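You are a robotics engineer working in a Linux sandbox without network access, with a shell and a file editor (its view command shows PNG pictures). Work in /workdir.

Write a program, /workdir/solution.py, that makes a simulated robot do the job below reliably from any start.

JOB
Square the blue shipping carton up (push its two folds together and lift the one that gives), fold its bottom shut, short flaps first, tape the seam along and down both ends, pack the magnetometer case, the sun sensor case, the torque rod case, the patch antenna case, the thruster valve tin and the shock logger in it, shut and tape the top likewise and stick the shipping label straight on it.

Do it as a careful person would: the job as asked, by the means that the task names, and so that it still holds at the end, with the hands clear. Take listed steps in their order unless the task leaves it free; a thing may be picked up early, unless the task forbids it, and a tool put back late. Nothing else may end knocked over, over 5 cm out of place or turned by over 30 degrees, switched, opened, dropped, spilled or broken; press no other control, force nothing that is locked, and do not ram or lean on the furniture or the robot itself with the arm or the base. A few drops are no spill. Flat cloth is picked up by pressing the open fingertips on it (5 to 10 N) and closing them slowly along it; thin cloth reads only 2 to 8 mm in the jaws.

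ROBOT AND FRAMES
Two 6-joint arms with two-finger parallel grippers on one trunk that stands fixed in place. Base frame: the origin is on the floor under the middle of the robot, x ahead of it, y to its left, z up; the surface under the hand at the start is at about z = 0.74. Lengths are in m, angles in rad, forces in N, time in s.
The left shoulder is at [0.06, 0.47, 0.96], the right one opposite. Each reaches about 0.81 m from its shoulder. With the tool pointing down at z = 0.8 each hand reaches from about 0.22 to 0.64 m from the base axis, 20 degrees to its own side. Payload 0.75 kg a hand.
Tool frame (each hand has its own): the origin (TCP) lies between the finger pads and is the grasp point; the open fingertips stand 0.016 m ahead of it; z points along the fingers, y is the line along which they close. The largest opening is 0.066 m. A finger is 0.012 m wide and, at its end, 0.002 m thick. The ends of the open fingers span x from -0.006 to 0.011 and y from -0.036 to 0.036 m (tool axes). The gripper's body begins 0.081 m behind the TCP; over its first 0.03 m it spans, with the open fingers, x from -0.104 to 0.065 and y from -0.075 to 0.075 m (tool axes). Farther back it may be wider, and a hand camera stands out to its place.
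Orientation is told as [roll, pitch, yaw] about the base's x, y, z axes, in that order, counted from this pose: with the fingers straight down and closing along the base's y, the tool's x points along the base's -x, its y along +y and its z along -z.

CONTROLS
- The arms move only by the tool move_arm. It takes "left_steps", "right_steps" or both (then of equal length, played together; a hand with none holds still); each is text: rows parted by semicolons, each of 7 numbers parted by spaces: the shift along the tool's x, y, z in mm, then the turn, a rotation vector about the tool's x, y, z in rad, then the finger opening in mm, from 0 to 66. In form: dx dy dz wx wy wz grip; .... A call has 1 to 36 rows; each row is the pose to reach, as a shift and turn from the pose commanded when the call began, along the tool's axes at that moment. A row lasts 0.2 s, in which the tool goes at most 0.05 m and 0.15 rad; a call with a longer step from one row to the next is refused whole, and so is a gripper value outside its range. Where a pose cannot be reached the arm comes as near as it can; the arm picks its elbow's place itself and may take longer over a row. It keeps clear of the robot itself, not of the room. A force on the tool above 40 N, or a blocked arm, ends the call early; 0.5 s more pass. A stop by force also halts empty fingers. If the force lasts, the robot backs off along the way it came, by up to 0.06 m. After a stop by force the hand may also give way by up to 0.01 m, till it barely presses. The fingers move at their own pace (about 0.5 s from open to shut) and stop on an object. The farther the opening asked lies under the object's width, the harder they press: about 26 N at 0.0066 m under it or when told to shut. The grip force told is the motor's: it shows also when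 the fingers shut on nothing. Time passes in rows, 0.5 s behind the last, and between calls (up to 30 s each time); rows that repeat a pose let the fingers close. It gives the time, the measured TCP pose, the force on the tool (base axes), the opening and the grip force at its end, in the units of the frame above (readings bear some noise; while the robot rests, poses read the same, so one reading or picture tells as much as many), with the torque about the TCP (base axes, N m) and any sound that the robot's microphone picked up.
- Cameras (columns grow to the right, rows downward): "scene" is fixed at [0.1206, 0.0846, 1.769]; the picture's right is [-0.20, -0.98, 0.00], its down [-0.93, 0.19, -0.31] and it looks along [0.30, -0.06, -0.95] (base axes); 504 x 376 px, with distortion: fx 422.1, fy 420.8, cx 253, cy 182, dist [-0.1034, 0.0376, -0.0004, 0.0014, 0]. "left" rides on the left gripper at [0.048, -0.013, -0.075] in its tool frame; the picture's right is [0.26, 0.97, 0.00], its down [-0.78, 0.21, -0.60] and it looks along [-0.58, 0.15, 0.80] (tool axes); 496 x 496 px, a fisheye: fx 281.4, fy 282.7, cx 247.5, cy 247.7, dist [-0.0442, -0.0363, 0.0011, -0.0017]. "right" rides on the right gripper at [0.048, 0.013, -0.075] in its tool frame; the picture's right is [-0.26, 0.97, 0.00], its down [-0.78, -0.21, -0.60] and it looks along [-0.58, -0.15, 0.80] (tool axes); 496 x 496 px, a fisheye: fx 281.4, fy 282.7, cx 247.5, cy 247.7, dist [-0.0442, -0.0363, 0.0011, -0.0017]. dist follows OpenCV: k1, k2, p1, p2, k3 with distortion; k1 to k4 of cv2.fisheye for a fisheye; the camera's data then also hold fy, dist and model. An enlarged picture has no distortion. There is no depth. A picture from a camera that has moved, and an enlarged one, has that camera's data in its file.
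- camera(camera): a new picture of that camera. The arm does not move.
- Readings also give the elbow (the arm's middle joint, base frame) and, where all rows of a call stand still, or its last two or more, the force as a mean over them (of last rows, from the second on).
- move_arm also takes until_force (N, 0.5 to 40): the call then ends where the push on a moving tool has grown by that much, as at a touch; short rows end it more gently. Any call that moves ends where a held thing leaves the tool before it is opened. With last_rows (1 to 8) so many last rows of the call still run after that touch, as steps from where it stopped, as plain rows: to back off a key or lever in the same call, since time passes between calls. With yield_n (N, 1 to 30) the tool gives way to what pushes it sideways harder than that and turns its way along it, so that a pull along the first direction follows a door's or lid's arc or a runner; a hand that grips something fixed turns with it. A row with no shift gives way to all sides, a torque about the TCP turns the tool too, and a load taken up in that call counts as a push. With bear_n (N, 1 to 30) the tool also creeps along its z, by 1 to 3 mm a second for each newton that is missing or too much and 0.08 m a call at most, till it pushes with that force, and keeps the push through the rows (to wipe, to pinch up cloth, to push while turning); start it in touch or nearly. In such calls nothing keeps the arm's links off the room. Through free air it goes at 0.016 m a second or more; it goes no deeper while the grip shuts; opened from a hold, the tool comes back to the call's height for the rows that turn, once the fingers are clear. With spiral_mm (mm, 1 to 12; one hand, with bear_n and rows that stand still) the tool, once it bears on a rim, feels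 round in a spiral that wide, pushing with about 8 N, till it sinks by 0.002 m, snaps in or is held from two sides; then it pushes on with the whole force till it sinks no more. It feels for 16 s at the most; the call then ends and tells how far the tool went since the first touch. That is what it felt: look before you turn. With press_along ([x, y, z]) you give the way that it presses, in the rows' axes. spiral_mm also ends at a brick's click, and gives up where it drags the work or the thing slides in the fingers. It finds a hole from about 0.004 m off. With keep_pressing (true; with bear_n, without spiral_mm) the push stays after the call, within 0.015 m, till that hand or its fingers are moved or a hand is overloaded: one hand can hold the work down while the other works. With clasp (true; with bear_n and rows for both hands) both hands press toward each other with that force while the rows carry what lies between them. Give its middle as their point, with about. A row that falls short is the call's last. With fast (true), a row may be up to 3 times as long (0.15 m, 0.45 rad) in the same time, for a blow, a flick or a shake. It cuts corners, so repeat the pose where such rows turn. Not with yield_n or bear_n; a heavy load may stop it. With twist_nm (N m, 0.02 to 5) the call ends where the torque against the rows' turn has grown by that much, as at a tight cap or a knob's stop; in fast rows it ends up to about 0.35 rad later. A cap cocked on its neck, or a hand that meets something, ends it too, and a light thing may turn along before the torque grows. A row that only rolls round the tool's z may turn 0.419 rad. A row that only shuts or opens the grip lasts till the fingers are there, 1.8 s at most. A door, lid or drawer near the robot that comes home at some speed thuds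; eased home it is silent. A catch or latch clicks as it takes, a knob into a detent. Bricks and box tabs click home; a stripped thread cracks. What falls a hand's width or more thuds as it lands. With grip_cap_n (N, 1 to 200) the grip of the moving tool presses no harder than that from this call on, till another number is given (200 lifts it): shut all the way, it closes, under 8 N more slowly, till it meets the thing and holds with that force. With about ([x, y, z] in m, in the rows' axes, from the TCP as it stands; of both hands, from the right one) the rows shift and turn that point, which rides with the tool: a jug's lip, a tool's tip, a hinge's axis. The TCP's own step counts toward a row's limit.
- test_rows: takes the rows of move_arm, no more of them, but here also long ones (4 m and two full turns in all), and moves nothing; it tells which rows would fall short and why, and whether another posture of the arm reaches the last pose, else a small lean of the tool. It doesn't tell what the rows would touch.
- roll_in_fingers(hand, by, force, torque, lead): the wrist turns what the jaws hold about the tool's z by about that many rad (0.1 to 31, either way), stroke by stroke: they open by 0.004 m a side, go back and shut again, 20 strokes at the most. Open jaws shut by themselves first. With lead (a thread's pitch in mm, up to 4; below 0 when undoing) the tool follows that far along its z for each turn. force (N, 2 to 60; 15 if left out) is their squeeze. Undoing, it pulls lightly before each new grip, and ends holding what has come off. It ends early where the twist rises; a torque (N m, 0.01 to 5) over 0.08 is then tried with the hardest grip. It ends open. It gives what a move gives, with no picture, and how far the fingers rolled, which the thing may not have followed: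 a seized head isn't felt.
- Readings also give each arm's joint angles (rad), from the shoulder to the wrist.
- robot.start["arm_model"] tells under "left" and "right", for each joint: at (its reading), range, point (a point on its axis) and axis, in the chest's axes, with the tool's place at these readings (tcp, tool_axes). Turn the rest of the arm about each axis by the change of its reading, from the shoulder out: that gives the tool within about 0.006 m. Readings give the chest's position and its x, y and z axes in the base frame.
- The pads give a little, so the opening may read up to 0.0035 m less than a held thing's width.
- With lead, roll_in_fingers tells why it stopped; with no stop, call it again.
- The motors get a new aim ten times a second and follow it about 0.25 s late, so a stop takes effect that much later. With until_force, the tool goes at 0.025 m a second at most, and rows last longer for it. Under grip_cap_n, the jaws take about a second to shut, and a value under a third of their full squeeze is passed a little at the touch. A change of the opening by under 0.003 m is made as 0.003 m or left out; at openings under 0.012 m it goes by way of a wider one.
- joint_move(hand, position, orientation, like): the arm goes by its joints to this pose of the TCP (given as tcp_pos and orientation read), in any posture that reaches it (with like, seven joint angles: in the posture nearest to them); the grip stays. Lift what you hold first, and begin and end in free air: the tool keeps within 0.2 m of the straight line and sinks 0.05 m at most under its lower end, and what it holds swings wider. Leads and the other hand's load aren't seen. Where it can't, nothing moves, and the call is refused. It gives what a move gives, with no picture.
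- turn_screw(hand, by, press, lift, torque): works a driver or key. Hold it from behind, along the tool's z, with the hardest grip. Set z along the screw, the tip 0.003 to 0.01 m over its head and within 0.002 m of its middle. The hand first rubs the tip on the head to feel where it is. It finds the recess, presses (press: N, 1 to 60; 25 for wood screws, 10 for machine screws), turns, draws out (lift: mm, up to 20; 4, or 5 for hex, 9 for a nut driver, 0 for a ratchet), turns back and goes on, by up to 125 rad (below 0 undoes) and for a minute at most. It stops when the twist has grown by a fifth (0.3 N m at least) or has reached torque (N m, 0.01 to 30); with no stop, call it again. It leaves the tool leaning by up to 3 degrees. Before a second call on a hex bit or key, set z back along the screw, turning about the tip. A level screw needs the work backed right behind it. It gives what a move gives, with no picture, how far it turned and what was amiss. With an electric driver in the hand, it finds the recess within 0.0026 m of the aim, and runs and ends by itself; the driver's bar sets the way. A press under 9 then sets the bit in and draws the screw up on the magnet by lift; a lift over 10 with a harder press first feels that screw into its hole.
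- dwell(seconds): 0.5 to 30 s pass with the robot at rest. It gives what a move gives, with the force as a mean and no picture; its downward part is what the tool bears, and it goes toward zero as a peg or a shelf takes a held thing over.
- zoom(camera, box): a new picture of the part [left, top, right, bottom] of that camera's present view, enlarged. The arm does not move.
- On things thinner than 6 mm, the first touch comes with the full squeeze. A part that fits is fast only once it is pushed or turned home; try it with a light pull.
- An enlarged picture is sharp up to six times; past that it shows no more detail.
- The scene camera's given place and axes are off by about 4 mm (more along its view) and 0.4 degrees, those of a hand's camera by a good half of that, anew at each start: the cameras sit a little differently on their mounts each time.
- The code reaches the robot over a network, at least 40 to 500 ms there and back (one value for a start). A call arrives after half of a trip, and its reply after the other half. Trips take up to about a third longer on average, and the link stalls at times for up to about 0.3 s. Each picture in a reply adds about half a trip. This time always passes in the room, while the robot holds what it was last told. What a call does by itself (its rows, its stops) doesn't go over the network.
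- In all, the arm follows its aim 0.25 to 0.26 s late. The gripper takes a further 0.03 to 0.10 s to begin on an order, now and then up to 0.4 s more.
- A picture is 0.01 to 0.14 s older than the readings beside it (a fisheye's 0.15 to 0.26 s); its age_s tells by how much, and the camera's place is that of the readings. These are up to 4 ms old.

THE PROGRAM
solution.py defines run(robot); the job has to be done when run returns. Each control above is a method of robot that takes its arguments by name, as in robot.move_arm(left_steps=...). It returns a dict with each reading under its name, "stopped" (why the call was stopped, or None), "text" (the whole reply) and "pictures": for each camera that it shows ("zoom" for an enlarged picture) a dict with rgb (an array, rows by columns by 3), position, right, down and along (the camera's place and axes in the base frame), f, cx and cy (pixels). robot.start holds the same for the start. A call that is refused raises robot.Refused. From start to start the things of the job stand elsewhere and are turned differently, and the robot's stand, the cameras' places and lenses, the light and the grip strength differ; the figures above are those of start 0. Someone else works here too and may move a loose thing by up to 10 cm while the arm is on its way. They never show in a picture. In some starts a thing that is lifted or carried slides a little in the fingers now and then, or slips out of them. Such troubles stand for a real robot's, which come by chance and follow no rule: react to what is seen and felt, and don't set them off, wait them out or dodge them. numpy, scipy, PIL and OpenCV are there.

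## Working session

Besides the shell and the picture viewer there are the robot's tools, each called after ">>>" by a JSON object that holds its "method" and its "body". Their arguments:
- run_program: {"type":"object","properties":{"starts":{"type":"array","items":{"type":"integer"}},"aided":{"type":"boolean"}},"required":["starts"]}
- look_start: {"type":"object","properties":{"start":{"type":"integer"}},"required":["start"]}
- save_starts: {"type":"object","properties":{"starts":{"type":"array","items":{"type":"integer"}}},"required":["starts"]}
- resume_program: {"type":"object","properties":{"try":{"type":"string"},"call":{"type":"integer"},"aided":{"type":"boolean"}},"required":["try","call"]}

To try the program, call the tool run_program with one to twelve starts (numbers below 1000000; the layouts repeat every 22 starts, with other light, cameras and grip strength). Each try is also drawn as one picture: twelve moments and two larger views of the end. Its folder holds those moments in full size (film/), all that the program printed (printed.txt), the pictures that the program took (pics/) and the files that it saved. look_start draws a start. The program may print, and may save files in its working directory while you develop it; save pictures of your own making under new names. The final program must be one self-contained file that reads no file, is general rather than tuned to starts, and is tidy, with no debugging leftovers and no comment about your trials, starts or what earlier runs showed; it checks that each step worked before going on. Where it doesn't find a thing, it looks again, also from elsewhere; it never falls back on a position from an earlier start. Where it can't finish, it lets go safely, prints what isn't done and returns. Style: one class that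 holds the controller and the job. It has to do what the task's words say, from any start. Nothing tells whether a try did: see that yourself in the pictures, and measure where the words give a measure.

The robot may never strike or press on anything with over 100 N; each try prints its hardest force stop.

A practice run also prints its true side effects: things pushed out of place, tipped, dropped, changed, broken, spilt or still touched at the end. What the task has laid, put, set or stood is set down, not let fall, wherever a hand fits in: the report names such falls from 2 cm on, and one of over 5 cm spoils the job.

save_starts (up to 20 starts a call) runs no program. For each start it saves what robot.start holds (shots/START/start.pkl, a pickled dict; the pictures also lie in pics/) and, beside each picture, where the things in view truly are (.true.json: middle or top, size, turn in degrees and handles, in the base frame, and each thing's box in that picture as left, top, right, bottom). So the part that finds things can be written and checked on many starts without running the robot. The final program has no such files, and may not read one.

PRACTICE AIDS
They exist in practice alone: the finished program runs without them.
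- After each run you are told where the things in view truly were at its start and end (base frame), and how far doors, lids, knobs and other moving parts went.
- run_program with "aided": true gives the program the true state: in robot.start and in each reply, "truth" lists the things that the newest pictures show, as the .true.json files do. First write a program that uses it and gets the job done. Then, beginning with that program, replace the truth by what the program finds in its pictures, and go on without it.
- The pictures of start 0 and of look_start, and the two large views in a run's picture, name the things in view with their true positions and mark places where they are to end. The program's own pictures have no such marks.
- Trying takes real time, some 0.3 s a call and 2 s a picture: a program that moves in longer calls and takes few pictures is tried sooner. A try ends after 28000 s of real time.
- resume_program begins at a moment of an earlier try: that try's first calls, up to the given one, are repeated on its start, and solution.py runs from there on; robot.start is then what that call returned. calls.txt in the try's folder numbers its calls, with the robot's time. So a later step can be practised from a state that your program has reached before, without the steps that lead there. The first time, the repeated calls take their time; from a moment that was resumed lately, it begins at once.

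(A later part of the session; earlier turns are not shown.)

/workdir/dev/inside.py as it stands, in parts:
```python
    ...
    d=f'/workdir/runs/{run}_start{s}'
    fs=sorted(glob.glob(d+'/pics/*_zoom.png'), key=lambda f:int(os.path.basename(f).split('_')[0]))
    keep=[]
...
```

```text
truly, parts that move: blue shipping carton left bottom flap turns from 90 (shut) to 0 (open) degrees: 0 at the start, 0 to 149.9 on the way, 89.7 at the end; blue shipping carton front bottom flap turns from 90 (shut) to 0 (open) degrees: 0 at the start, -0.4 to 90.3 on the way, 90 at the end; blue shipping carton left wall turns from 90 (shut) to 0 (open) degrees: 2 at the start, 2 to 92.1 on the way, 90.9 at the end; blue shipping carton back bottom flap turns from 90 (shut) to 0 (open) degrees: 0 at the start, -0.9 to 90.3 on the way, 90 at the end; blue shipping carton back wall turns from 90 (shut) to 0 (open) degrees: 178 at the start, 45 to 178 on the way, 89.1 at the end; blue shipping carton left top flap turns from 90 (shut) to 0 (open) degrees: 0 at the start, 0 to 143.6 on the way, 89.9 at the end; blue shipping carton front top flap turns from 90 (shut) to 0 (open) degrees: 0 at the start, -0.3 to 90.3 on the way, 90.2 at the end; blue shipping carton back top flap turns from 90 (shut) to 0 (open) degrees: 0 at the start, -1.2 to 90.3 on the way, 90 at the end
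Mishap: the tape gun slipped out of the right hand.
The carton is packed, taped and labelled.

start 238: the program ran to its end; ended at 1518 s after 624 calls; force stops 3, the hardest at 40 N; side effects: none; picture: runs/163_start238/film.png
truly, at the start (base frame, m): blue shipping carton middle [0.393, -0.013, 0.742], turned -91.0 degrees; magnetometer case middle [0.471, 0.161, 0.754], turned -173.0 degrees; blue shipping carton inside top [0.349, -0.012, 0.828], turned -91.0 degrees; sun sensor case middle [0.506, 0.271, 0.753], turned 82.0 degrees; torque rod case middle [0.605, 0.142, 0.754], turned 38.0 degrees; patch antenna case middle [0.33, 0.392, 0.751], turned -32.0 degrees; thruster valve tin middle [0.616, 0.33, 0.756], turned -165.0 degrees; shock logger middle [0.383, 0.208, 0.75], turned -49.0 degrees; shipping label middle [0.769, -0.404, 0.815], turned -67.0 degrees; blue shipping carton back wall middle [0.389, -0.183, 0.752], turned to 178.0 degrees (shut 90.0, open 0.0); blue shipping carton back bottom flap middle [0.295, -0.18, 0.752], turned to 0.0 degrees (shut 90.0, open 0.0); blue shipping carton front bottom flap middle [0.299, -0.011, 0.742], turned to 0.0 degrees (shut 90.0, open 0.0); blue shipping carton left bottom flap middle [0.304, 0.024, 0.749], turned to 0.0 degrees (shut 90.0, open 0.0); blue shipping carton left wall middle [0.394, 0.022, 0.749], turned to 2.0 degrees (shut 90.0, open 0.0); blue shipping carton right bottom flap middle [0.298, -0.216, 0.745], turned to -0.0 degrees (shut 90.0, open 0.0); blue shipping carton right wall middle [0.388, -0.218, 0.745], turned to 2.0 degrees (shut 90.0, open 0.0)
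truly, at the end (base frame, m): blue shipping carton middle [0.459, -0.061, 0.792], turned -54.0 degrees; magnetometer case middle [0.46, -0.154, 0.772], turned 127.0 degrees; blue shipping carton inside top [0.389, -0.112, 0.748], turned -54.0 degrees; sun sensor case middle [0.417, -0.084, 0.758], turned -53.0 degrees; torque rod case middle [0.399, -0.182, 0.761], turned -47.0 degrees; patch antenna case middle [0.371, -0.023, 0.758], turned -137.0 degrees; thruster valve tin middle [0.351, -0.125, 0.761], turned 54.0 degrees; shock logger middle [0.313, -0.072, 0.757], turned 132.0 degrees; shipping label middle [0.769, -0.404, 0.815], turned -67.0 degrees
truly, parts that move: blue shipping carton back wall turns from 90 (shut) to 0 (open) degrees: 178 at the start, 45 to 178 on the way, 90.5 at the end; blue shipping carton back bottom flap turns from 90 (shut) to 0 (open) degrees: 0 at the start, 0 to 90.3 on the way, 90 at the end; blue shipping carton front bottom flap turns from 90 (shut) to 0 (open) degrees: 0 at the start, -0.1 to 90.3 on the way, 90 at the end; blue shipping carton left bottom flap turns from 90 (shut) to 0 (open) degrees: 0 at the start, 0 to 149.4 on the way, 89.7 at the end; blue shipping carton left wall turns from 90 (shut) to 0 (open) degrees: 2 at the start, 2 to 92.1 on the way, 89.5 at the end; blue shipping carton right bottom flap turns from 90 (shut) to 0 (open) degrees: -0 at the start, -0 to 149.7 on the way, 89.7 at the end; blue shipping carton right wall turns from 90 (shut) to 0 (open) degrees: 2 at the start, 2 to 135 on the way, 90.8 at the end; blue shipping carton left top flap turns from 90 (shut) to 0 (open) degrees: 0 at the start, 0 to 143.6 on the way, 86.5 at the end
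Mishap: the magnetometer case slipped out of the left hand.
Mishap: the long flaps don't fold.
Mishap: the long flaps don't fold.
Mishap: the long flaps don't fold.
Mishap: the long flaps don't fold.
Not done: shut and tape the top; put the gun back and check the tape; lay the label on; press its end on; see that the label is straight.

start 239: the program ran to its end; ended at 1517 s after 624 calls; force stops 0; side effects: none; picture: runs/163_start239/film.png
truly, at the start (base frame, m): blue shipping carton middle [0.42, 0.055, 0.742], turned -90.0 degrees; magnetometer case middle [0.599, 0.328, 0.754], turned -18.0 degrees; blue shipping carton inside top [0.375, 0.055, 0.828], turned -90.0 degrees; sun sensor case middle [0.32, 0.26, 0.753], turned -2.0 degrees; torque rod case middle [0.616, 0.216, 0.754], turned -130.0 degrees; patch antenna case middle [0.436, 0.402, 0.751], turned 171.0 degrees; thruster valve tin middle [0.58, 0.42, 0.756], turned 146.0 degrees; shock logger middle [0.416, 0.295, 0.75], turned 76.0 degrees; shipping label middle [0.685, -0.35, 0.815], turned -90.0 degrees; blue shipping carton back bottom flap middle [0.326, -0.115, 0.752], turned to 0.0 degrees (shut 90.0, open 0.0); blue shipping carton back wall middle [0.42, -0.115, 0.752], turned to 178.0 degrees (shut 90.0, open 0.0); blue shipping carton front bottom flap middle [0.326, 0.055, 0.742], turned to 0.0 degrees (shut 90.0, open 0.0); blue shipping carton left bottom flap middle [0.33, 0.09, 0.749], turned to 0.0 degrees (shut 90.0, open 0.0); blue shipping carton back top flap middle [0.514, -0.115, 0.752], turned to 0.0 degrees (shut 90.0, open 0.0); blue shipping carton left wall middle [0.42, 0.09, 0.749], turned to 2.0 degrees (shut 90.0, open 0.0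); blue shipping carton front top flap middle [0.514, 0.055, 0.742], turned to 0.0 degrees (shut 90.0, open 0.0)
truly, at the end (base frame, m): blue shipping carton middle [0.402, -0.064, 0.792], turned -38.0 degrees; magnetometer case middle [0.433, -0.149, 0.761], turned 139.0 degrees; blue shipping carton inside top [0.348, -0.132, 0.748], turned -38.0 degrees; sun sensor case middle [0.368, -0.091, 0.758], turned -38.0 degrees; torque rod case middle [0.378, -0.196, 0.761], turned -34.0 degrees; patch antenna case middle [0.309, -0.045, 0.758], turned 57.0 degrees; thruster valve tin middle [0.316, -0.15, 0.761], turned -163.0 degrees; shock logger middle [0.264, -0.102, 0.757], turned -44.0 degrees; shipping label middle [0.325, -0.159, 0.845], turned 51.0 degrees
truly, parts that move: blue shipping carton back bottom flap turns from 90 (shut) to 0 (open) degrees: 0 at the start, -0.2 to 90.3 on the way, 90 at the end; blue shipping carton back wall turns from 90 (shut) to 0 (open) degrees: 178 at the start, 45 to 178 on the way, 89.2 at the end; blue shipping carton front bottom flap turns from 90 (shut) to 0 (open) degrees: 0 at the start, 0 to 90.3 on the way, 90 at the end; blue shipping carton left bottom flap turns from 90 (shut) to 0 (open) degrees: 0 at the start, 0 to 149.2 on the way, 89.7 at the end; blue shipping carton back top flap turns from 90 (shut) to 0 (open) degrees: 0 at the start, -1.1 to 90.4 on the way, 89.9 at the end; blue shipping carton left wall turns from 90 (shut) to 0 (open) degrees: 2 at the start, 2 to 92.1 on the way, 90.8 at the end; blue shipping carton front top flap turns from 90 (shut) to 0 (open) degrees: 0 at the start, -0.8 to 90.3 on the way, 90.1 at the end; blue shipping carton left top flap turns from 90 (shut) to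 0 (open) degrees: 0 at the start, 0 to 143.6 on the way, 89.8 at the end
Mishap: the magnetometer case isn't between the fingers.
The carton is packed, taped and labelled.

start 244: the program ran to its end; ended at 1434 s after 581 calls; force stops 0; side effects: none; picture: runs/163_start244/film.png
truly, at the start (base frame, m): magnetometer case middle [0.372, 0.307, 0.754], turned 64.0 degrees; blue shipping carton inside top [0.374, 0.082, 0.828], turned -103.0 degrees; sun sensor case middle [0.615, 0.26, 0.753], turned -177.0 degrees; torque rod case middle [0.668, 0.43, 0.754], turned -19.0 degrees; patch antenna case middle [0.534, 0.287, 0.751], turned 175.0 degrees; thruster valve tin middle [0.454, 0.323, 0.756], turned -95.0 degrees; shock logger middle [0.411, 0.509, 0.75], turned -163.0 degrees; shipping label middle [0.696, -0.346, 0.815], turned -66.0 degrees; blue shipping carton back bottom flap middle [0.288, -0.072, 0.752], turned to 0.0 degrees (shut 90.0, open 0.0); blue shipping carton back wall middle [0.38, -0.093, 0.752], turned to 178.0 degrees (shut 90.0, open 0.0); blue shipping carton front bottom flap middle [0.326, 0.093, 0.742], turned to 0.0 degrees (shut 90.0, open 0.0); blue shipping carton left bottom flap middle [0.338, 0.127, 0.749], turned to 0.0 degrees (shut 90.0, open 0.0); blue shipping carton left wall middle [0.426, 0.107, 0.749], turned to 2.0 degrees (shut 90.0, open 0.0); blue shipping carton back top flap middle [0.471, -0.114, 0.752], turned to 0.0 degrees (shut 90.0, open 0.0); blue shipping carton front top flap middle [0.509, 0.052, 0.742], turned to 0.0 degrees (shut 90.0, open 0.0); blue shipping carton left top flap middle [0.513, 0.087, 0.749], turned to 0.0 degrees (shut 90.0, open 0.0)
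truly, at the end (base frame, m): blue shipping carton middle [0.394, -0.025, 0.792], turned -34.0 degrees; magnetometer case middle [0.425, -0.105, 0.761], turned 142.0 degrees; blue shipping carton inside top [0.345, -0.096, 0.748], turned -34.0 degrees; sun sensor case middle [0.363, -0.06, 0.758], turned 145.0 degrees; torque rod case middle [0.378, -0.161, 0.761], turned -31.0 degrees; patch antenna case middle [0.299, -0.017, 0.758], turned -118.0 degrees; thruster valve tin middle [0.308, -0.119, 0.761], turned -48.0 degrees; shock logger middle [0.254, -0.077, 0.757], turned 139.0 degrees; shipping label middle [0.321, -0.129, 0.845], turned 56.0 degrees
truly, parts that move: blue shipping carton back bottom flap turns from 90 (shut) to 0 (open) degrees: 0 at the start, -0.7 to 90.3 on the way, 90 at the end; blue shipping carton back wall turns from 90 (shut) to 0 (open) degrees: 178 at the start, 45 to 178 on the way, 89.4 at the end; blue shipping carton front bottom flap turns from 90 (shut) to 0 (open) degrees: 0 at the start, 0 to 90.3 on the way, 90 at the end; blue shipping carton left bottom flap turns from 90 (shut) to 0 (open) degrees: 0 at the start, 0 to 148.4 on the way, 89.7 at the end; blue shipping carton left wall turns from 90 (shut) to 0 (open) degrees: 2 at the start, 2 to 92.1 on the way, 90.6 at the end; blue shipping carton back top flap turns from 90 (shut) to 0 (open) degrees: 0 at the start, -1.8 to 90.3 on the way, 90 at the end; blue shipping carton front top flap turns from 90 (shut) to 0 (open) degrees: 0 at the start, -0.2 to 90.3 on the way, 90.2 at the end; blue shipping carton left top flap turns from 90 (shut) to 0 (open) degrees: 0 at the start, 0 to 143.6 on the way, 89.9 at the end
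The carton is packed, taped and labelled.

start 249: the program ran to its end; ended at 1589 s after 664 calls; force stops 0; side effects: none; picture: runs/163_start249/film.png
truly, at the start (base frame, m): blue shipping carton middle [0.379, 0.074, 0.742], turned -55.0 degrees; magnetometer case middle [0.307, 0.267, 0.754], turned -166.0 degrees; blue shipping carton inside top [0.342, 0.048, 0.828], turned -55.0 degrees; sun sensor case middle [0.552, 0.356, 0.753], turned 92.0 degrees; torque rod case middle [0.553, 0.222, 0.754], turned 79.0 degrees; patch antenna case middle [0.644, 0.179, 0.751], turned -129.0 degrees; thruster valve tin middle [0.355, 0.476, 0.756], turned 112.0 degrees; shock logger middle [0.287, 0.362, 0.75], turned 60.0 degrees; shipping label middle [0.67, -0.312, 0.815], turned -101.0 degrees; blue shipping carton back bottom flap middle [0.398, -0.119, 0.752], turned to 0.0 degrees (shut 90.0, open 0.0); blue shipping carton front bottom flap middle [0.301, 0.02, 0.742], turned to 0.0 degrees (shut 90.0, open 0.0); blue shipping carton left bottom flap middle [0.285, 0.051, 0.749], turned to 0.0 degrees (shut 90.0, open 0.0); blue shipping carton back wall middle [0.475, -0.066, 0.752], turned to 178.0 degrees (shut 90.0, open 0.0); blue shipping carton left wall middle [0.359, 0.103, 0.749], turned to 2.0 degrees (shut 90.0, open 0.0); blue shipping carton back top flap middle [0.553, -0.012, 0.752], turned to 0.0 degrees (shut 90.0, open 0.0); blue shipping carton front top flap middle [0.456, 0.127, 0.742], turned to 0.0 degrees (shut 90.0, open 0.0)
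truly, at the end (base frame, m): blue shipping carton middle [0.389, -0.055, 0.792], turned -37.0 degrees; magnetometer case middle [0.421, -0.142, 0.761], turned 138.0 degrees; blue shipping carton inside top [0.337, -0.124, 0.748], turned -37.0 degrees; sun sensor case middle [0.356, -0.087, 0.758], turned -39.0 degrees; torque rod case middle [0.371, -0.19, 0.761], turned 150.0 degrees; thruster valve tin middle [0.307, -0.145, 0.759], turned 177.0 degrees; shock logger middle [0.258, -0.095, 0.757], turned -42.0 degrees; shipping label middle [0.308, -0.15, 0.845], turned 51.0 degrees
truly, parts that move: blue shipping carton back bottom flap turns from 90 (shut) to 0 (open) degrees: 0 at the start, -0.3 to 90.3 on the way, 90 at the end; blue shipping carton front bottom flap turns from 90 (shut) to 0 (open) degrees: 0 at the start, 0 to 90.3 on the way, 90 at the end; blue shipping carton left bottom flap turns from 90 (shut) to 0 (open) degrees: 0 at the start, 0 to 151.7 on the way, 89.7 at the end; blue shipping carton back wall turns from 90 (shut) to 0 (open) degrees: 178 at the start, 45 to 178 on the way, 89.3 at the end; blue shipping carton left wall turns from 90 (shut) to 0 (open) degrees: 2 at the start, 2 to 92.1 on the way, 90.7 at the end; blue shipping carton back top flap turns from 90 (shut) to 0 (open) degrees: 0 at the start, -0.9 to 90.3 on the way, 89.9 at the end; blue shipping carton front top flap turns from 90 (shut) to 0 (open) degrees: 0 at the start, -1.6 to 90.3 on the way, 90.2 at the end; blue shipping carton left top flap turns from 90 (shut) to 0 (open) degrees: 0 at the start, 0 to 143.6 on the way, 89.9 at the end
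The carton is packed, taped and labelled.

start 253: the program ran to its end; ended at 1532 s after 630 calls; force stops 0; side effects: none; picture: runs/163_start253/film.png
truly, at the start (base frame, m): blue shipping carton middle [0.359, 0.024, 0.742], turned -90.0 degrees; magnetometer case middle [0.535, 0.258, 0.754], turned 8.0 degrees; blue shipping carton inside top [0.315, 0.024, 0.828], turned -90.0 degrees; sun sensor case middle [0.304, 0.269, 0.753], turned 49.0 degrees; torque rod case middle [0.592, 0.075, 0.754], turned -15.0 degrees; patch antenna case middle [0.317, 0.369, 0.751], turned -156.0 degrees; thruster valve tin middle [0.58, 0.157, 0.756], turned 120.0 degrees; shock logger middle [0.412, 0.257, 0.75], turned 60.0 degrees; shipping label middle [0.75, -0.35, 0.815], turned -60.0 degrees; blue shipping carton front bottom flap middle [0.265, 0.024, 0.742], turned to 0.0 degrees (shut 90.0, open 0.0); blue shipping carton left bottom flap middle [0.269, 0.059, 0.749], turned to 0.0 degrees (shut 90.0, open 0.0); blue shipping carton back bottom flap middle [0.265, -0.146, 0.752], turned to 0.0 degrees (shut 90.0, open 0.0); blue shipping carton left wall middle [0.359, 0.059, 0.749], turned to 2.0 degrees (shut 90.0, open 0.0); blue shipping carton back wall middle [0.359, -0.146, 0.752], turned to 178.0 degrees (shut 90.0, open 0.0); blue shipping carton left top flap middle [0.449, 0.059, 0.749], turned to 0.0 degrees (shut 90.0, open 0.0); blue shipping carton front top flap middle [0.453, 0.024, 0.742], turned to 0.0 degrees (shut 90.0, open 0.0)
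truly, at the end (base frame, m): blue shipping carton middle [0.392, -0.061, 0.792], turned -35.0 degrees; magnetometer case middle [0.426, -0.147, 0.761], turned 142.0 degrees; blue shipping carton inside top [0.343, -0.133, 0.748], turned -35.0 degrees; sun sensor case middle [0.359, -0.095, 0.758], turned -35.0 degrees; torque rod case middle [0.376, -0.195, 0.761], turned -28.0 degrees; patch antenna case middle [0.3, -0.055, 0.758], turned 61.0 degrees; shock logger middle [0.258, -0.113, 0.757], turned -32.0 degrees; shipping label middle [0.319, -0.163, 0.845], turned 56.0 degrees
truly, parts that move: blue shipping carton front bottom flap turns from 90 (shut) to 0 (open) degrees: 0 at the start, -0.1 to 90.3 on the way, 90 at the end; blue shipping carton left bottom flap turns from 90 (shut) to 0 (open) degrees: 0 at the start, 0 to 149.6 on the way, 89.7 at the end; blue shipping carton back bottom flap turns from 90 (shut) to 0 (open) degrees: 0 at the start, 0 to 90.3 on the way, 90 at the end; blue shipping carton left wall turns from 90 (shut) to 0 (open) degrees: 2 at the start, 2 to 92.1 on the way, 90.7 at the end; blue shipping carton back wall turns from 90 (shut) to 0 (open) degrees: 178 at the start, 45 to 178 on the way, 89.3 at the end; blue shipping carton left top flap turns from 90 (shut) to 0 (open) degrees: 0 at the start, 0 to 143.6 on the way, 89.9 at the end; blue shipping carton front top flap turns from 90 (shut) to 0 (open) degrees: 0 at the start, -0.1 to 90.3 on the way, 90.2 at the end; blue shipping carton back top flap turns from 90 (shut) to 0 (open) degrees: 0 at the start, -1.1 to 90.3 on the way, 90 at the end
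The carton is packed, taped and labelled.
```

```bash
cd /workdir; cat src/50_square.py | sed -n 95,224p; sed -n 26,70p src/55_carry.py; grep -n "def see_guesses" -A26 src/40_seeing.py; ls runs/163_start235/pics/*.png | sed 's/.*\///; s/_zoom.png//' | sort -n | tr '\n' ' '
```

```text
            if high:
                gone.update(dict.fromkeys(high, depth))
                self.move({hand: shifted(poses[hand], -UP * depth) for hand in high}, 0.012, rest=1)
        return gone

    def at_fold(self, hand, angle, out=0.0, up=0.0):
        """A hand at its fold when the carton is sheared to so many degrees.

        The left fingers prop their fold, and in the end push the carton along. Of the right ones the lower is at
        the crease, or, with some depth, behind the wall while the upper is on the top.
        """
        (foot, u), (along, tilt, skew, drift, height, depth) = self.lying(), self.stance[hand]
        foot = foot + np.cross(UP, u) * along - u * np.interp(angle, (64, 80), (0, drift)) + UP * (height + up)
        skewed = rot(UP * rad(np.interp(angle, (50, 80), (skew, skew / 2 * (hand == LEFT))))) @ u
        if hand == LEFT:
            tip = foot + u * (LENGTH / 2 + 0.004 + out) + UP * np.interp(angle, (54, 64), (0.0025, 0.012))
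            return pointing(tip, -skewed, np.interp(angle, (70, 88), (tilt, 44 + abs(skew) / 10)), y=skewed)
        tilt = np.interp(angle, (30, 70, 100, 135), (tilt, 32, 32, 24))
        slant = max(rad(angle), SQUARE - rad(tilt))
        wall = WIDTH * (UP * math.sin(rad(angle)) - u * math.cos(rad(angle)))
        behind = depth * (ASTRIDE * math.sin(rad(tilt)) / math.sin(slant) - CARD)
        tip = foot - u * (LENGTH / 2 + 0.003 + out) + UP * CARD + wall
        tip += behind * (u * math.cos(slant) - UP * math.sin(slant))
        return pointing(tip, skewed, tilt, y=skewed) @ pose((0, ASTRIDE / 2, 0))

    def to_folds(self, heights=None):
        """Each hand's joint angles and opening beside its fold, held so that it can follow that fold.

        With heights it is to lift the fold, and without to bend the carton past square.
        """
        start, goals = math.degrees(self.shear()), {}
        drifts = [0] if heights else np.clip(self.lying()[0][1] + 0.04, 0.04, 0.11) + vec(0, 0.04, -0.04)

        def sweep(choice):
            self.stance[hand] = choice
            return {hand: [self.at_fold(hand, start, 0.012, 0.05), self.at_fold(hand, start, 0.012)]
                    + [self.at_fold(hand, angle) for angle in np.linspace(start, end, 13)]
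                    + [self.at_fold(hand, end, 0.06, 0.1)]}

        ends, depth = ((66, 75), 0) if heights else ((88, 135), 1)
        for hand, height, end, opening in zip(HANDS, heights or (0, 0), ends, (0, ASTRIDE)):
            choices = [(along, tilt, skew, drift, height, depth)
                       for tilt in (28, 20) for skew in (0, -25, 25, -45, 45)
                       for drift in (drifts if hand == LEFT else self.stance[LEFT][3:4])
                       for along in (0, 0.035, -0.035)]
            self.stance[hand], q = self.easiest("reach the folds", choices, sweep, CARTON, "table", opening=opening)
            goals[hand] = q[hand], opening
        return goals

    def bend(self, angles, share=1.0, hands=HANDS, speed=0.06, rest=0):
        """Follow the folds through some angles, pushing with a share of the force that this takes."""
        paths, u = {hand: [] for hand in hands}, self.lying()[1]
        for angle in angles:
            inward = np.interp(angle, (12, 26, 60, 80, 88, 105, 135), (19, 15, 8, 8, 18, 16, 10))
            onward = np.interp(angle, (2, 90, 135), (0, 6.5, 9))
            force = share * rot(np.cross(UP, u) * rad(angle)) @ (u * inward + UP * onward)
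            for hand in hands:
                push = force if hand == RIGHT else -u * (force @ u)
                paths[hand].append(self.pressing(hand, self.at_fold(hand, angle), push))
        return self.move(paths, speed, rest)

    def leave_folds(self, degrees, *hands):
        """Draw hands back from the carton, which is then sheared by about so much."""
        u = self.lying()[1]
        self.move({hand: [shifted(self.at(hand), u * (out if hand == LEFT else -out) + UP * up)
                          for out, up in ((0.008, 0.004), (0.05, 0.08))] for hand in hands}, 0.08)
        self.expect_carton(*self.sheared(degrees, self.stance[RIGHT][3]), LYING)
        self.stance[RIGHT] = self.stance[RIGHT][:3] + (0,) + self.stance[RIGHT][4:]
        self.park(*hands)

    def free_fingers(self):
        """Draw the hands off the flat carton. A finger caught in its fold slides out while the other hand holds it."""
        for _ in range(3):
            foot, u = self.lying()
            self.move({hand: self.at_fold(hand, 0, 0.03, 0.002) for hand in HANDS}, 0.03)
            self.loosen(CARTON)
            self.see(CARTON, SCENE, 0.04)
            came = (self.lying()[0] - foot) @ u
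            if abs(came) < 0.012:
                return
            caught, hand = HANDS if came > 0 else HANDS[::-1]
            over, along = [self.at_fold(hand, 0, out, 0.03) for out in (0.03, -0.2)], self.stance[caught][0]
            aside = np.cross(UP, u) * (math.copysign(0.075, along) - along)
            self.move({hand: over + [self.pressing(hand, self.at_fold(hand, 0, -0.2, 0.004), -UP * 12)]}, 0.05)
            self.move({caught: [shifted(self.at_fold(caught, 0, out), aside) for out in (0.003, 0.02)]}, 0.02, rest=2)
            self.move({hand: over[::-1]}, 0.06)

    def lift_fold(self, heights):
        """Push the two folds together and lift the right one; push harder if the whole carton rises with it."""
        def span():
            return math.dist(self.at(LEFT)[:3, 3], apply(self.at(RIGHT), (0, -ASTRIDE / 2, 0)))

        self.approach(CARTON, lambda: self.to_folds(heights))
        start = math.degrees(self.shear())
        self.move({hand: [self.at_fold(hand, start, 0.01, 0.05), self.at_fold(hand, 1, 0.01, 0.003)]
                   for hand in HANDS}, 0.08)
        self.lower_onto({hand: self.at_fold(hand, 0, 0.01) for hand in HANDS}, np.arange(0.002, 0.013, 0.002))
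        for hand in HANDS:
            self.touches_table(hand)
        gives = (self.move({hand: [self.at_fold(hand, start, out) for out in (0.01, 0)] for hand in HANDS}, 0.02)
                 and self.bend([start], speed=0.03) and span() > LENGTH + WIDTH - 0.015)
        if gives:
            before = span()
            gives = self.bend(np.linspace(start, 26, 7)[1:], speed=0.04)
            if gives and before - span() < 0.005:
                gives = self.bend([26], 1.5, speed=0.02, rest=3)
            gives = gives and 0.005 < before - span() < 0.028
            if gives and self.bend(range(30, 76, 5), rest=15):
                self.bend((68, 60, 52, 44), 0.2)
            else:
                self.bend(np.linspace(26, start, 5), 0.6)
        if not gives:
            self.free_fingers()
        self.leave_folds(25 if gives else start, *HANDS)
        self.see_lying()

    def overbend(self):
        """Bend the carton far past square, as it springs back by some 50 degrees."""
        self.approach(CARTON, self.to_folds)
        start = math.degrees(self.shear()) - 2
        self.move({hand: [self.at_fold(hand, start, 0.012, up) for up in (0.05, 0)] for hand in HANDS}, 0.06)
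        if self.bend([start], 0.5) and self.bend(np.linspace(start + 4, 88, 14)):
            self.leave_folds(88, LEFT)
            if self.bend(range(92, 138, 4), 1, [RIGHT], rest=20):
                self.bend(range(132, 95, -6), 0.6, [RIGHT])
                self.bend((92, 86), 0.1, [RIGHT])
            self.leave_folds(90, RIGHT)
        else:
            self.leave_folds(start, *HANDS)
        self.see_lying()
        """Measure where the squared carton is; its upper flaps are as they were, or at one of these sets of angles."""
        T = self.resting(self.where(CARTON))
        self.see_guesses([(T, (90, *angles)) for angles in flaps or [self.flaps()]])

    def upper_side(self, T):
        """Which side of the taped carton is seen to be up near a pose: -1 its bottom, 0 a printed wall, 1 its open top.

        Its outline is much the same in all three cases.
        """
        middle = upright((*placed(T, self.hull())[0, 0, :2], TABLE + 0.18), azimuth(T[:3, 0]))
        top = apply(middle, level_grid((-0.09, -0.066), (0.09, 0.066), 0.003, 0))
        view = self.view(SCENE, top, 0.15)
        tape, letters = [sample(likeness(name, view), project(view, top)).mean() for name in (TAPE, LABEL)]
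        return -1 if tape > 0.15 else 0 if letters > 0.03 else 1

    def clasps(self, side, *poses):
        """Ways to lay the fingers' ends, which alone hold by friction, on a short wall: high up at all these poses."""
        middle = sum(T[2, :3] * (0.875 - T[2, 3]) for T in poses).clip((0, -0.045, -0.03), (0, 0.045, 0.03))
        return [facing(middle + (side * (LENGTH / 2 + CARD), 0, 0), (-side, 0, 0), y=(0, sign, 0)) @ pitched(pitch)
                for pitch in (8, 0, -8) for sign in (1, -1)]

    def ease_of_clasping(self, T, most=0.9):
        return self.ease_of(*[(self.clasps(side, T), lambda H, hand=hand: {hand: [backed(T @ H, 0.035), T @ H]}, CLASP)
                              for hand, side in SIDES], most=most)

    def stand_up(self, *then):
        """Lift the carton by its short walls and roll it, a quarter at a time, till the flaps to be folded point up."""
        wanted = 0.4
        for _ in range(8):
            T = self.where(CARTON)
            if T[2, 2] > 0.5:
                return
            self.look_round()
            upside_down, hard_to_clasp = T[2, 2] < -0.5, self.ease_of_clasping(T) < wanted
            wanted = wanted - 0.15 if hard_to_clasp else 0.4
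            if hard_to_clasp and upside_down:
                self.slide_shut(self.rated(self.spots(ACROSS, 180), self.ease_of_clasping))
            elif hard_to_clasp:
                self.slide_lying()
            else:
                spots = (self.rated(self.spots(ACROSS, 90, -90), self.ease_of_clasping) if upside_down
                         else self.rated(self.spots(ACROSS), *then))
                self.carry(spots, self.clasps, CLASP, CLASP, lift=0.04, squeeze=10)
        raise Failed("the carton doesn't get turned over")

233:    def see_guesses(self, guesses, spread=STANDING):
234-        """Find the carton by the best of some guesses at its pose and at the angles of its shear and upper flaps."""
235-        fits = []
236-        for search in (0, 0.15, 0.3):
237-            view = self.view(SCENE, [T[:3, 3] for T, _ in guesses], max(0.24, search + 0.09))
238-            for T, folds in guesses:
239-                self.expect_carton(T, folds, spread)
240-                if search:
241-                    self.seek(CARTON, [(view, around(T[:3, 3], search))])
242-                fits.append((*self.fit(CARTON, view, 0.01 if search else 0.025), self.base[CARTON]))
243-                if fits[-1][0] > 0.78:
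244-                    break
245-            share, self.state, self.doubt, self.base[CARTON] = max(fits, key=lambda fit: fit[0])
246-            if share > 0.7:
247-                return
248-        self.check_place(CARTON)
249-
250-    def look_round(self):
251-        """Make sure of where the loose things lie."""
252-        names = [name for name in (*ITEMS, GUN) if name in self.base]
253-        view = self.view(SCENE, [self.where(name)[:3, 3] for name in names], 0.1)
254-        for name in names:
255-            self.loosen(name, 0.003, 0.03)
256-            if self.fit(name, view, 0.008)[0] < ENOUGH:
257-                self.check_place(name)
258-
259-    def loosen(self, name, shift=0.03, turn=0.3):
000_left.png 000_right.png 000_scene.png 007 008 009 013 017 020 024 030 033 037 041 043 044 045 046 048 049 050 051 052 053 054 055 056 057 063 066 086 091 093 110 114 116 117 124 126 138 139 140 141 142 143 144 145 146 147 148 149 151 152 153 154 155 156 157 158 159 160 161 162 163 164 165 166 167 168 169 170 171 175 177 180 182 185 187 192 197 201 203 208 210 213 218 220 221 222 223 224 225 226 227 228 229 230 231 236 238 239 244 245 246 247 248 249 250 253 256 259 261 264 266 270 275 277 281 283 288 291 295 298 299 300 301 302 303 304 305 306 307 308 309 313 315 316 320 321 322 323 324 325 326 329 331 334 336 339 342 346 350 352 357 359 363 366 368 373 375 376 377 378 379 380 381 382 383 384 385 386 394 396 397 400 401 402 403 404 407 409 412 415 418 420 424 428 430 435 437 441 444 446 450 453 454 455 456 457 458 459 460 461 
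```

View /workdir/runs/163_start235/film.png

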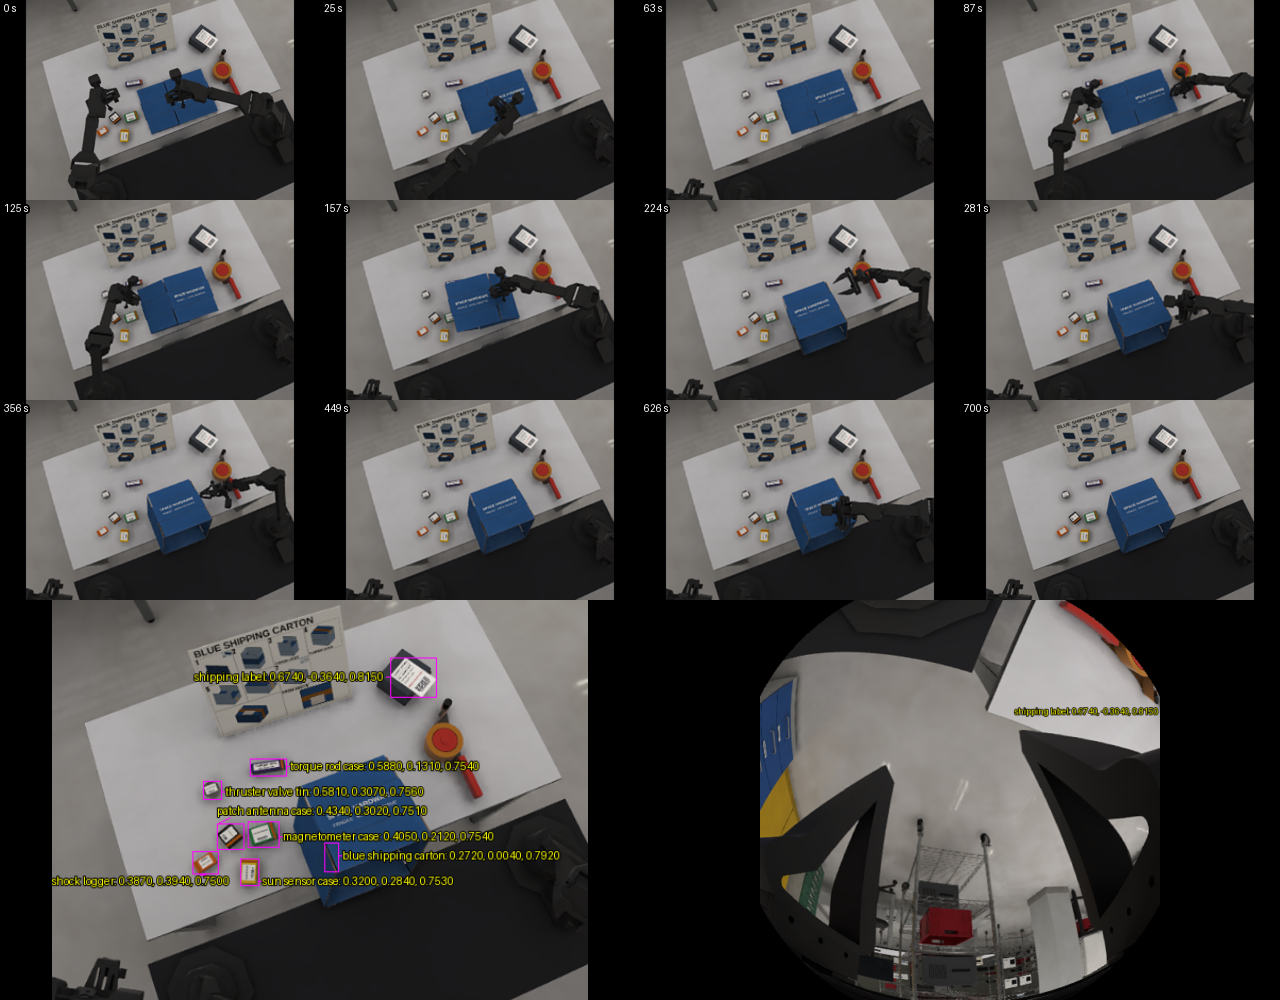

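View /workdir/runs/163_start238/film.png

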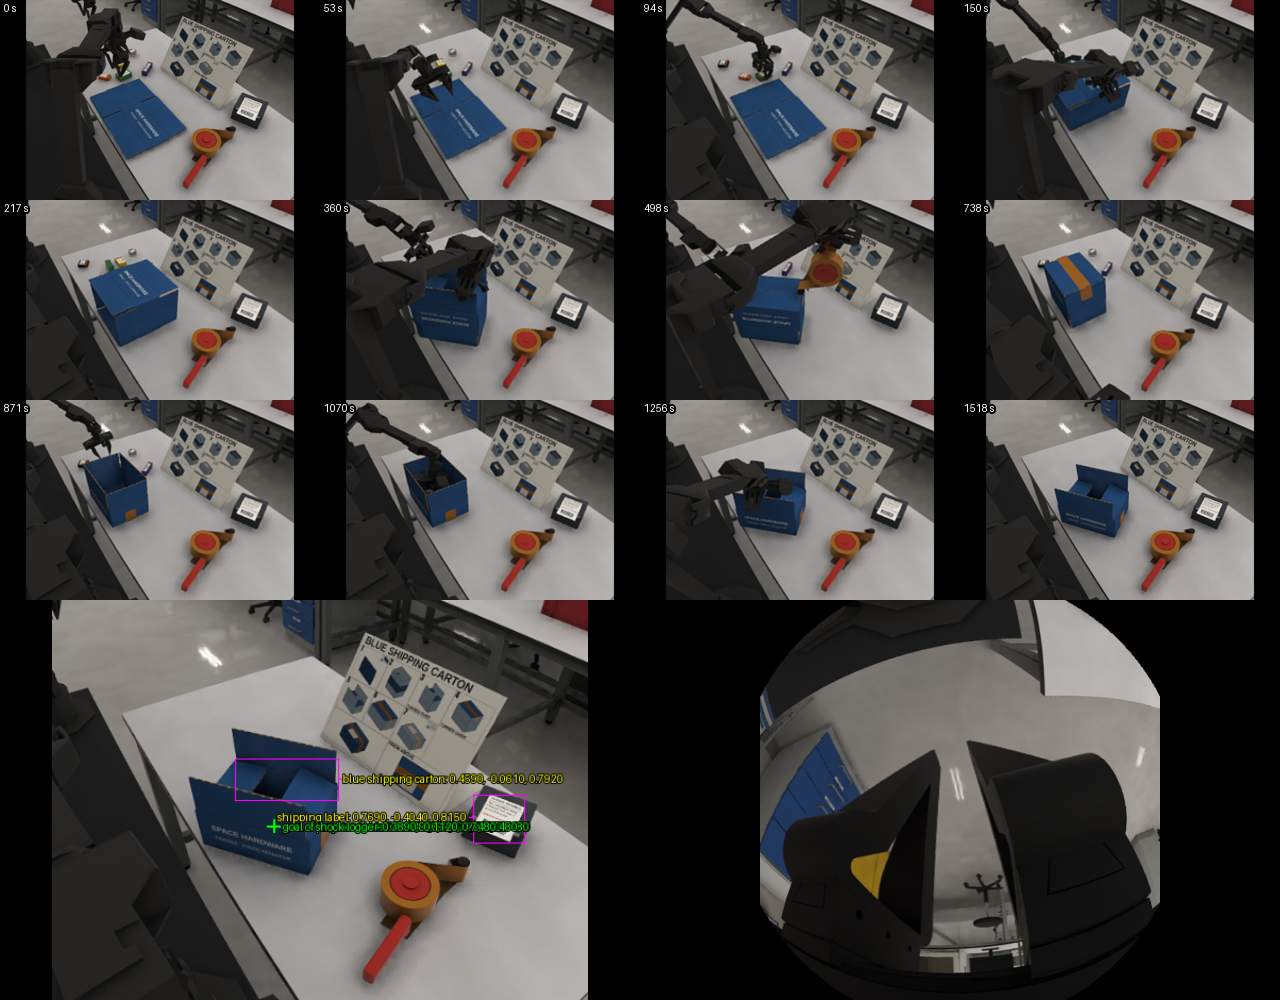

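```bash
cd /workdir; sed -n 1,91p src/70_pack.py; sed -n 195,269p src/70_pack.py
```

```text
    # ------------------------------------------------------------ packing

    def item_grasps(self, name, pitches):
        """Ways (hand pose in the thing's frame, width, pitch) to take a thing from the table by two of its sides.

        The hand rolls only so far that its upper finger still gets well below the thing's top.
        """
        T = self.where(name)
        edges = [edge for edge in self.boxes(name)[:, 1:].reshape(-1, 3)
                 if abs(edge[2]) < 0.002 and 0.009 < math.hypot(*edge) < 0.029]
        for side, pitch, edge, sign in itertools.product((0, 1, -1), pitches, edges, (1, -1)):
            width = 2 * math.hypot(*edge)
            roll = side * min(12, math.degrees((2 * (T[2, 3] - TABLE) - 0.014) / (width + 0.011)))
            H = facing((*T[:2, 3], 0), -UP, y=edge * sign) @ rolled(roll) @ pitched(pitch)
            ends = apply(H, [(x, y * (width / 2 + 0.011), 0) for x in (-0.006, 0.011) for y in (-1, 1)])
            yield inverse(T) @ shifted(H, UP * (TABLE + 0.004 - ends[:, 2].min())), width, pitch

    def best_grasp(self, name, then=lambda hand, grasp: 1):
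        """The easiest (ease, hand, grasp, joint angles over it); then(hand, grasp) tells how easy it is to go on."""
        T, best = self.where(name), (0,)

        def path(grasp):
            H = T @ grasp[0]
            return {hand: [backed(H, 0.085), H, shifted(backed(H, 0.03), UP * 0.03)]}

        hands = sorted(HANDS, key=lambda hand: math.dist(SHOULDER[hand], T[:3, 3]))
        for hand, pitch in itertools.product(hands, PITCHES):
            grasps = list(self.item_grasps(name, [pitch]))
            try:
                grasp, q = self.easiest("take the " + name, grasps, path, name, "table", least=1.2 * best[0], most=0.7,
                                        opening=grasps[0][1] + 0.018)
            except Failed:
                continue
            ease = min(self.ease, then(hand, grasp))
            if ease > 1.2 * best[0]:
                best = ease, hand, grasp, q[hand]
        return best

    def glide(self, hand, path, speed, slack=0.008):
        """Lead a hand along a path. Tells whether nothing holds it back at the end."""
        return (self.move({hand: path}, speed, rest=1) and np.linalg.norm(self.lag(hand)) < slack
                and self.reading[hand + "_force"][2] < 18)

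    def pick(self, name, *then):
        """Take a thing up from the table. Gives the hand that holds it, and the grasp."""
        chosen = []

        def plan():
            ease, *chosen[:] = self.best_grasp(name, *then)
            if not ease:
                raise Failed(f"there is no room to take the {name}")
            self.park(OTHER[chosen[0]])
            return {chosen[0]: (chosen[2], chosen[1][1] + 0.018)}

        self.approach(name, plan)
        hand, (hold, width, _), _ = chosen
        H = self.where(name) @ hold
        if not (self.glide(hand, [backed(H, 0.035), backed(H, 0.012)], 0.07)
                and self.glide(hand, shifted(H, -self.lag(hand)), 0.03)):
            raise Failed(f"the fingers don't get round the {name}")
        self.set_grip({hand: 0})
        if abs(self.gap(hand) - width) > 0.006:
            raise Failed(f"the {name} isn't between the fingers")
        self.hold(hand, name, hold)
        self.move({hand: [shifted(H, UP * 0.012), shifted(backed(H, 0.03), UP * 0.03)]}, 0.05)
        return chosen[:2]

    def put(self, hand, name, path, q):
        """Take what a hand holds down a path, set it on what it meets in the last stretch, and go back the same way.

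        Gives the thing's pose, once the hand's camera has shown that it, and not bare card, is there.
        """
        self.travel(hand, q)
        if not self.glide(hand, path[1:-1], 0.07, 0.012):
            raise Failed(f"something is in the way of the {name}")
        for t in (0.35, 0.7, 1):
            if not self.glide(hand, blend(path[-2], path[-1], t), 0.03):
                break
        T = self.at(hand) @ inverse(self.holds[name])
        self.let_go(hand, self.gap(hand) + 0.013)
        self.move({hand: path[-2]}, 0.07)
        top = apply(T, circle(UP * ITEMS[name][2] / 2, 0.012))
        bare = self.looks_like(CARTON, top, hand, 0.05).mean() > 0.85
        self.move({hand: path[-3::-1]}, 0.07)
        if bare:
            self.expect(name, T)
            self.fallen.add(name)
            raise Failed(f"the {name} isn't where it was set down")
        return T

    def slot_search(self, hand, name, grasp, T):
        """Ways for a held thing into its slot.

        The gripper's rail is nearly as wide as the carton. So the hand leans to the slot, and keeps each end of the
        rail away from its flap while that end passes the rim.
        """
        (x, y), (hold, width, own) = SLOTS[name], grasp
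        ends = carton_boxes(SQUARE, np.zeros(4), SQUARE)[[3, 4, 9, 10]]
        body = np.vstack([finger_balls(width + 0.013), PALM])

        def path(choice):
            sign, pitch, lean = choice
            roll = math.degrees(math.asin(y / (0.112 * math.cos(rad(pitch)))))
            R = rolled(roll) @ facing((0, 0, 0), -UP, y=(0, sign, 0)) @ pitched(pitch)
            thing = corners(placed(R @ inverse(hold), SHAPES[name])).reshape(-1, 3)
            low = shifted(R, vec(x, y, FLOOR - thing[:, 2].min()) - thing.mean(0) * (1, 1, 0))
            to_rim = HINGE[0] + FLAP - np.sort(apply(low, RAIL)[:, 2].reshape(2, 2, 2).min(axis=(0, 2)))
            first, second = [shifted(low, (0, aside * np.sign(y), up))
                             for aside, up in zip((0.005, -0.008), to_rim + (-0.005, 0.008))]
            high = turned(first, (0, rad(lean) * (1 if hand == LEFT else -1), 0), first[:3, 3])
            high = shifted(high, (-0.3 * x, 0, 0.215 - to_rim[0]))
            return [high, blend(high, first, 0.5), first, second, shifted(low, UP * 0.04), low]

        def margin(choice):
            return min(clearance(np.c_[apply(H, body[:, :3]), body[:, 3]], ends) for H in path(choice))

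        pitches = [own + more for more in (0, 6, -6, 12, -12, 18, -18, 24, -24)
                   if -37 < own + more < 31 and ITEMS[name][0] * abs(more) < 1.5]
        choices = ((sign, pitch, lean) for least, most in ((0.011, 1), (0.004, 0.011)) for pitch in pitches
                   for lean in (0, 15, 30) for sign in (1, -1) if least < margin((sign, pitch, lean)) <= most)
        return choices, lambda choice: {hand: [T @ H for H in path(choice)]}, width

    def ease_of_packing(self, T, most=0.9):
        """How easy it is to put in the things that are left, with the carton at a pose."""
        for name in filter(self.base.__contains__, ITEMS):
            hand = min(HANDS, key=lambda hand: math.dist(SHOULDER[hand], self.where(name)[:3, 3]))
            most = max(self.ease_of(self.slot_search(hand, name, next(self.item_grasps(name, [pitch])), T), most=most)
                       for pitch in (12, -24))
        return most

    def fell_in(self, name):
        """Tells whether a thing that slipped out of the hand went into the carton."""
        def over_carton(margin):
            place = apply(inverse(self.where(CARTON)), self.where(name)[:3, 3])
            return (np.abs(place[:2]) < vec(LENGTH, WIDTH) / 2 + margin).all()

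        likely = over_carton(0.05)
        try:
            self.check_place(name)
        except Failed:
            if likely:
                return True
            raise
        return over_carton(0)

    def pack(self, name):
        """Set a thing down in its slot, after moving it or the carton if either is hard to reach."""
        def ease(hand, grasp):
            return self.ease_of(self.slot_search(hand, name, grasp, self.where(CARTON)), most=0.7)

        if name in self.fallen and self.fell_in(name):
            del self.base[name]
            return
        self.check_place(name)
        if self.best_grasp(name, ease)[0] < 0.3:
            self.see_carton()
            if self.ease_of_packing(self.where(CARTON)) < 0.3:
                self.park(*HANDS)
                self.slide_open(ACROSS, self.ease_of_packing)
            self.set_aside(name, lambda: self.best_grasp(name, ease)[0])
        hand, grasp = self.pick(name, ease)
        self.see_carton()
        choices, path, _ = self.slot_search(hand, name, grasp, self.where(CARTON))
        choice, q = self.easiest("pack the " + name, choices, path, CARTON, most=0.7, laden=False)
        self.put(hand, name, path(choice)[hand], q[hand])
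```

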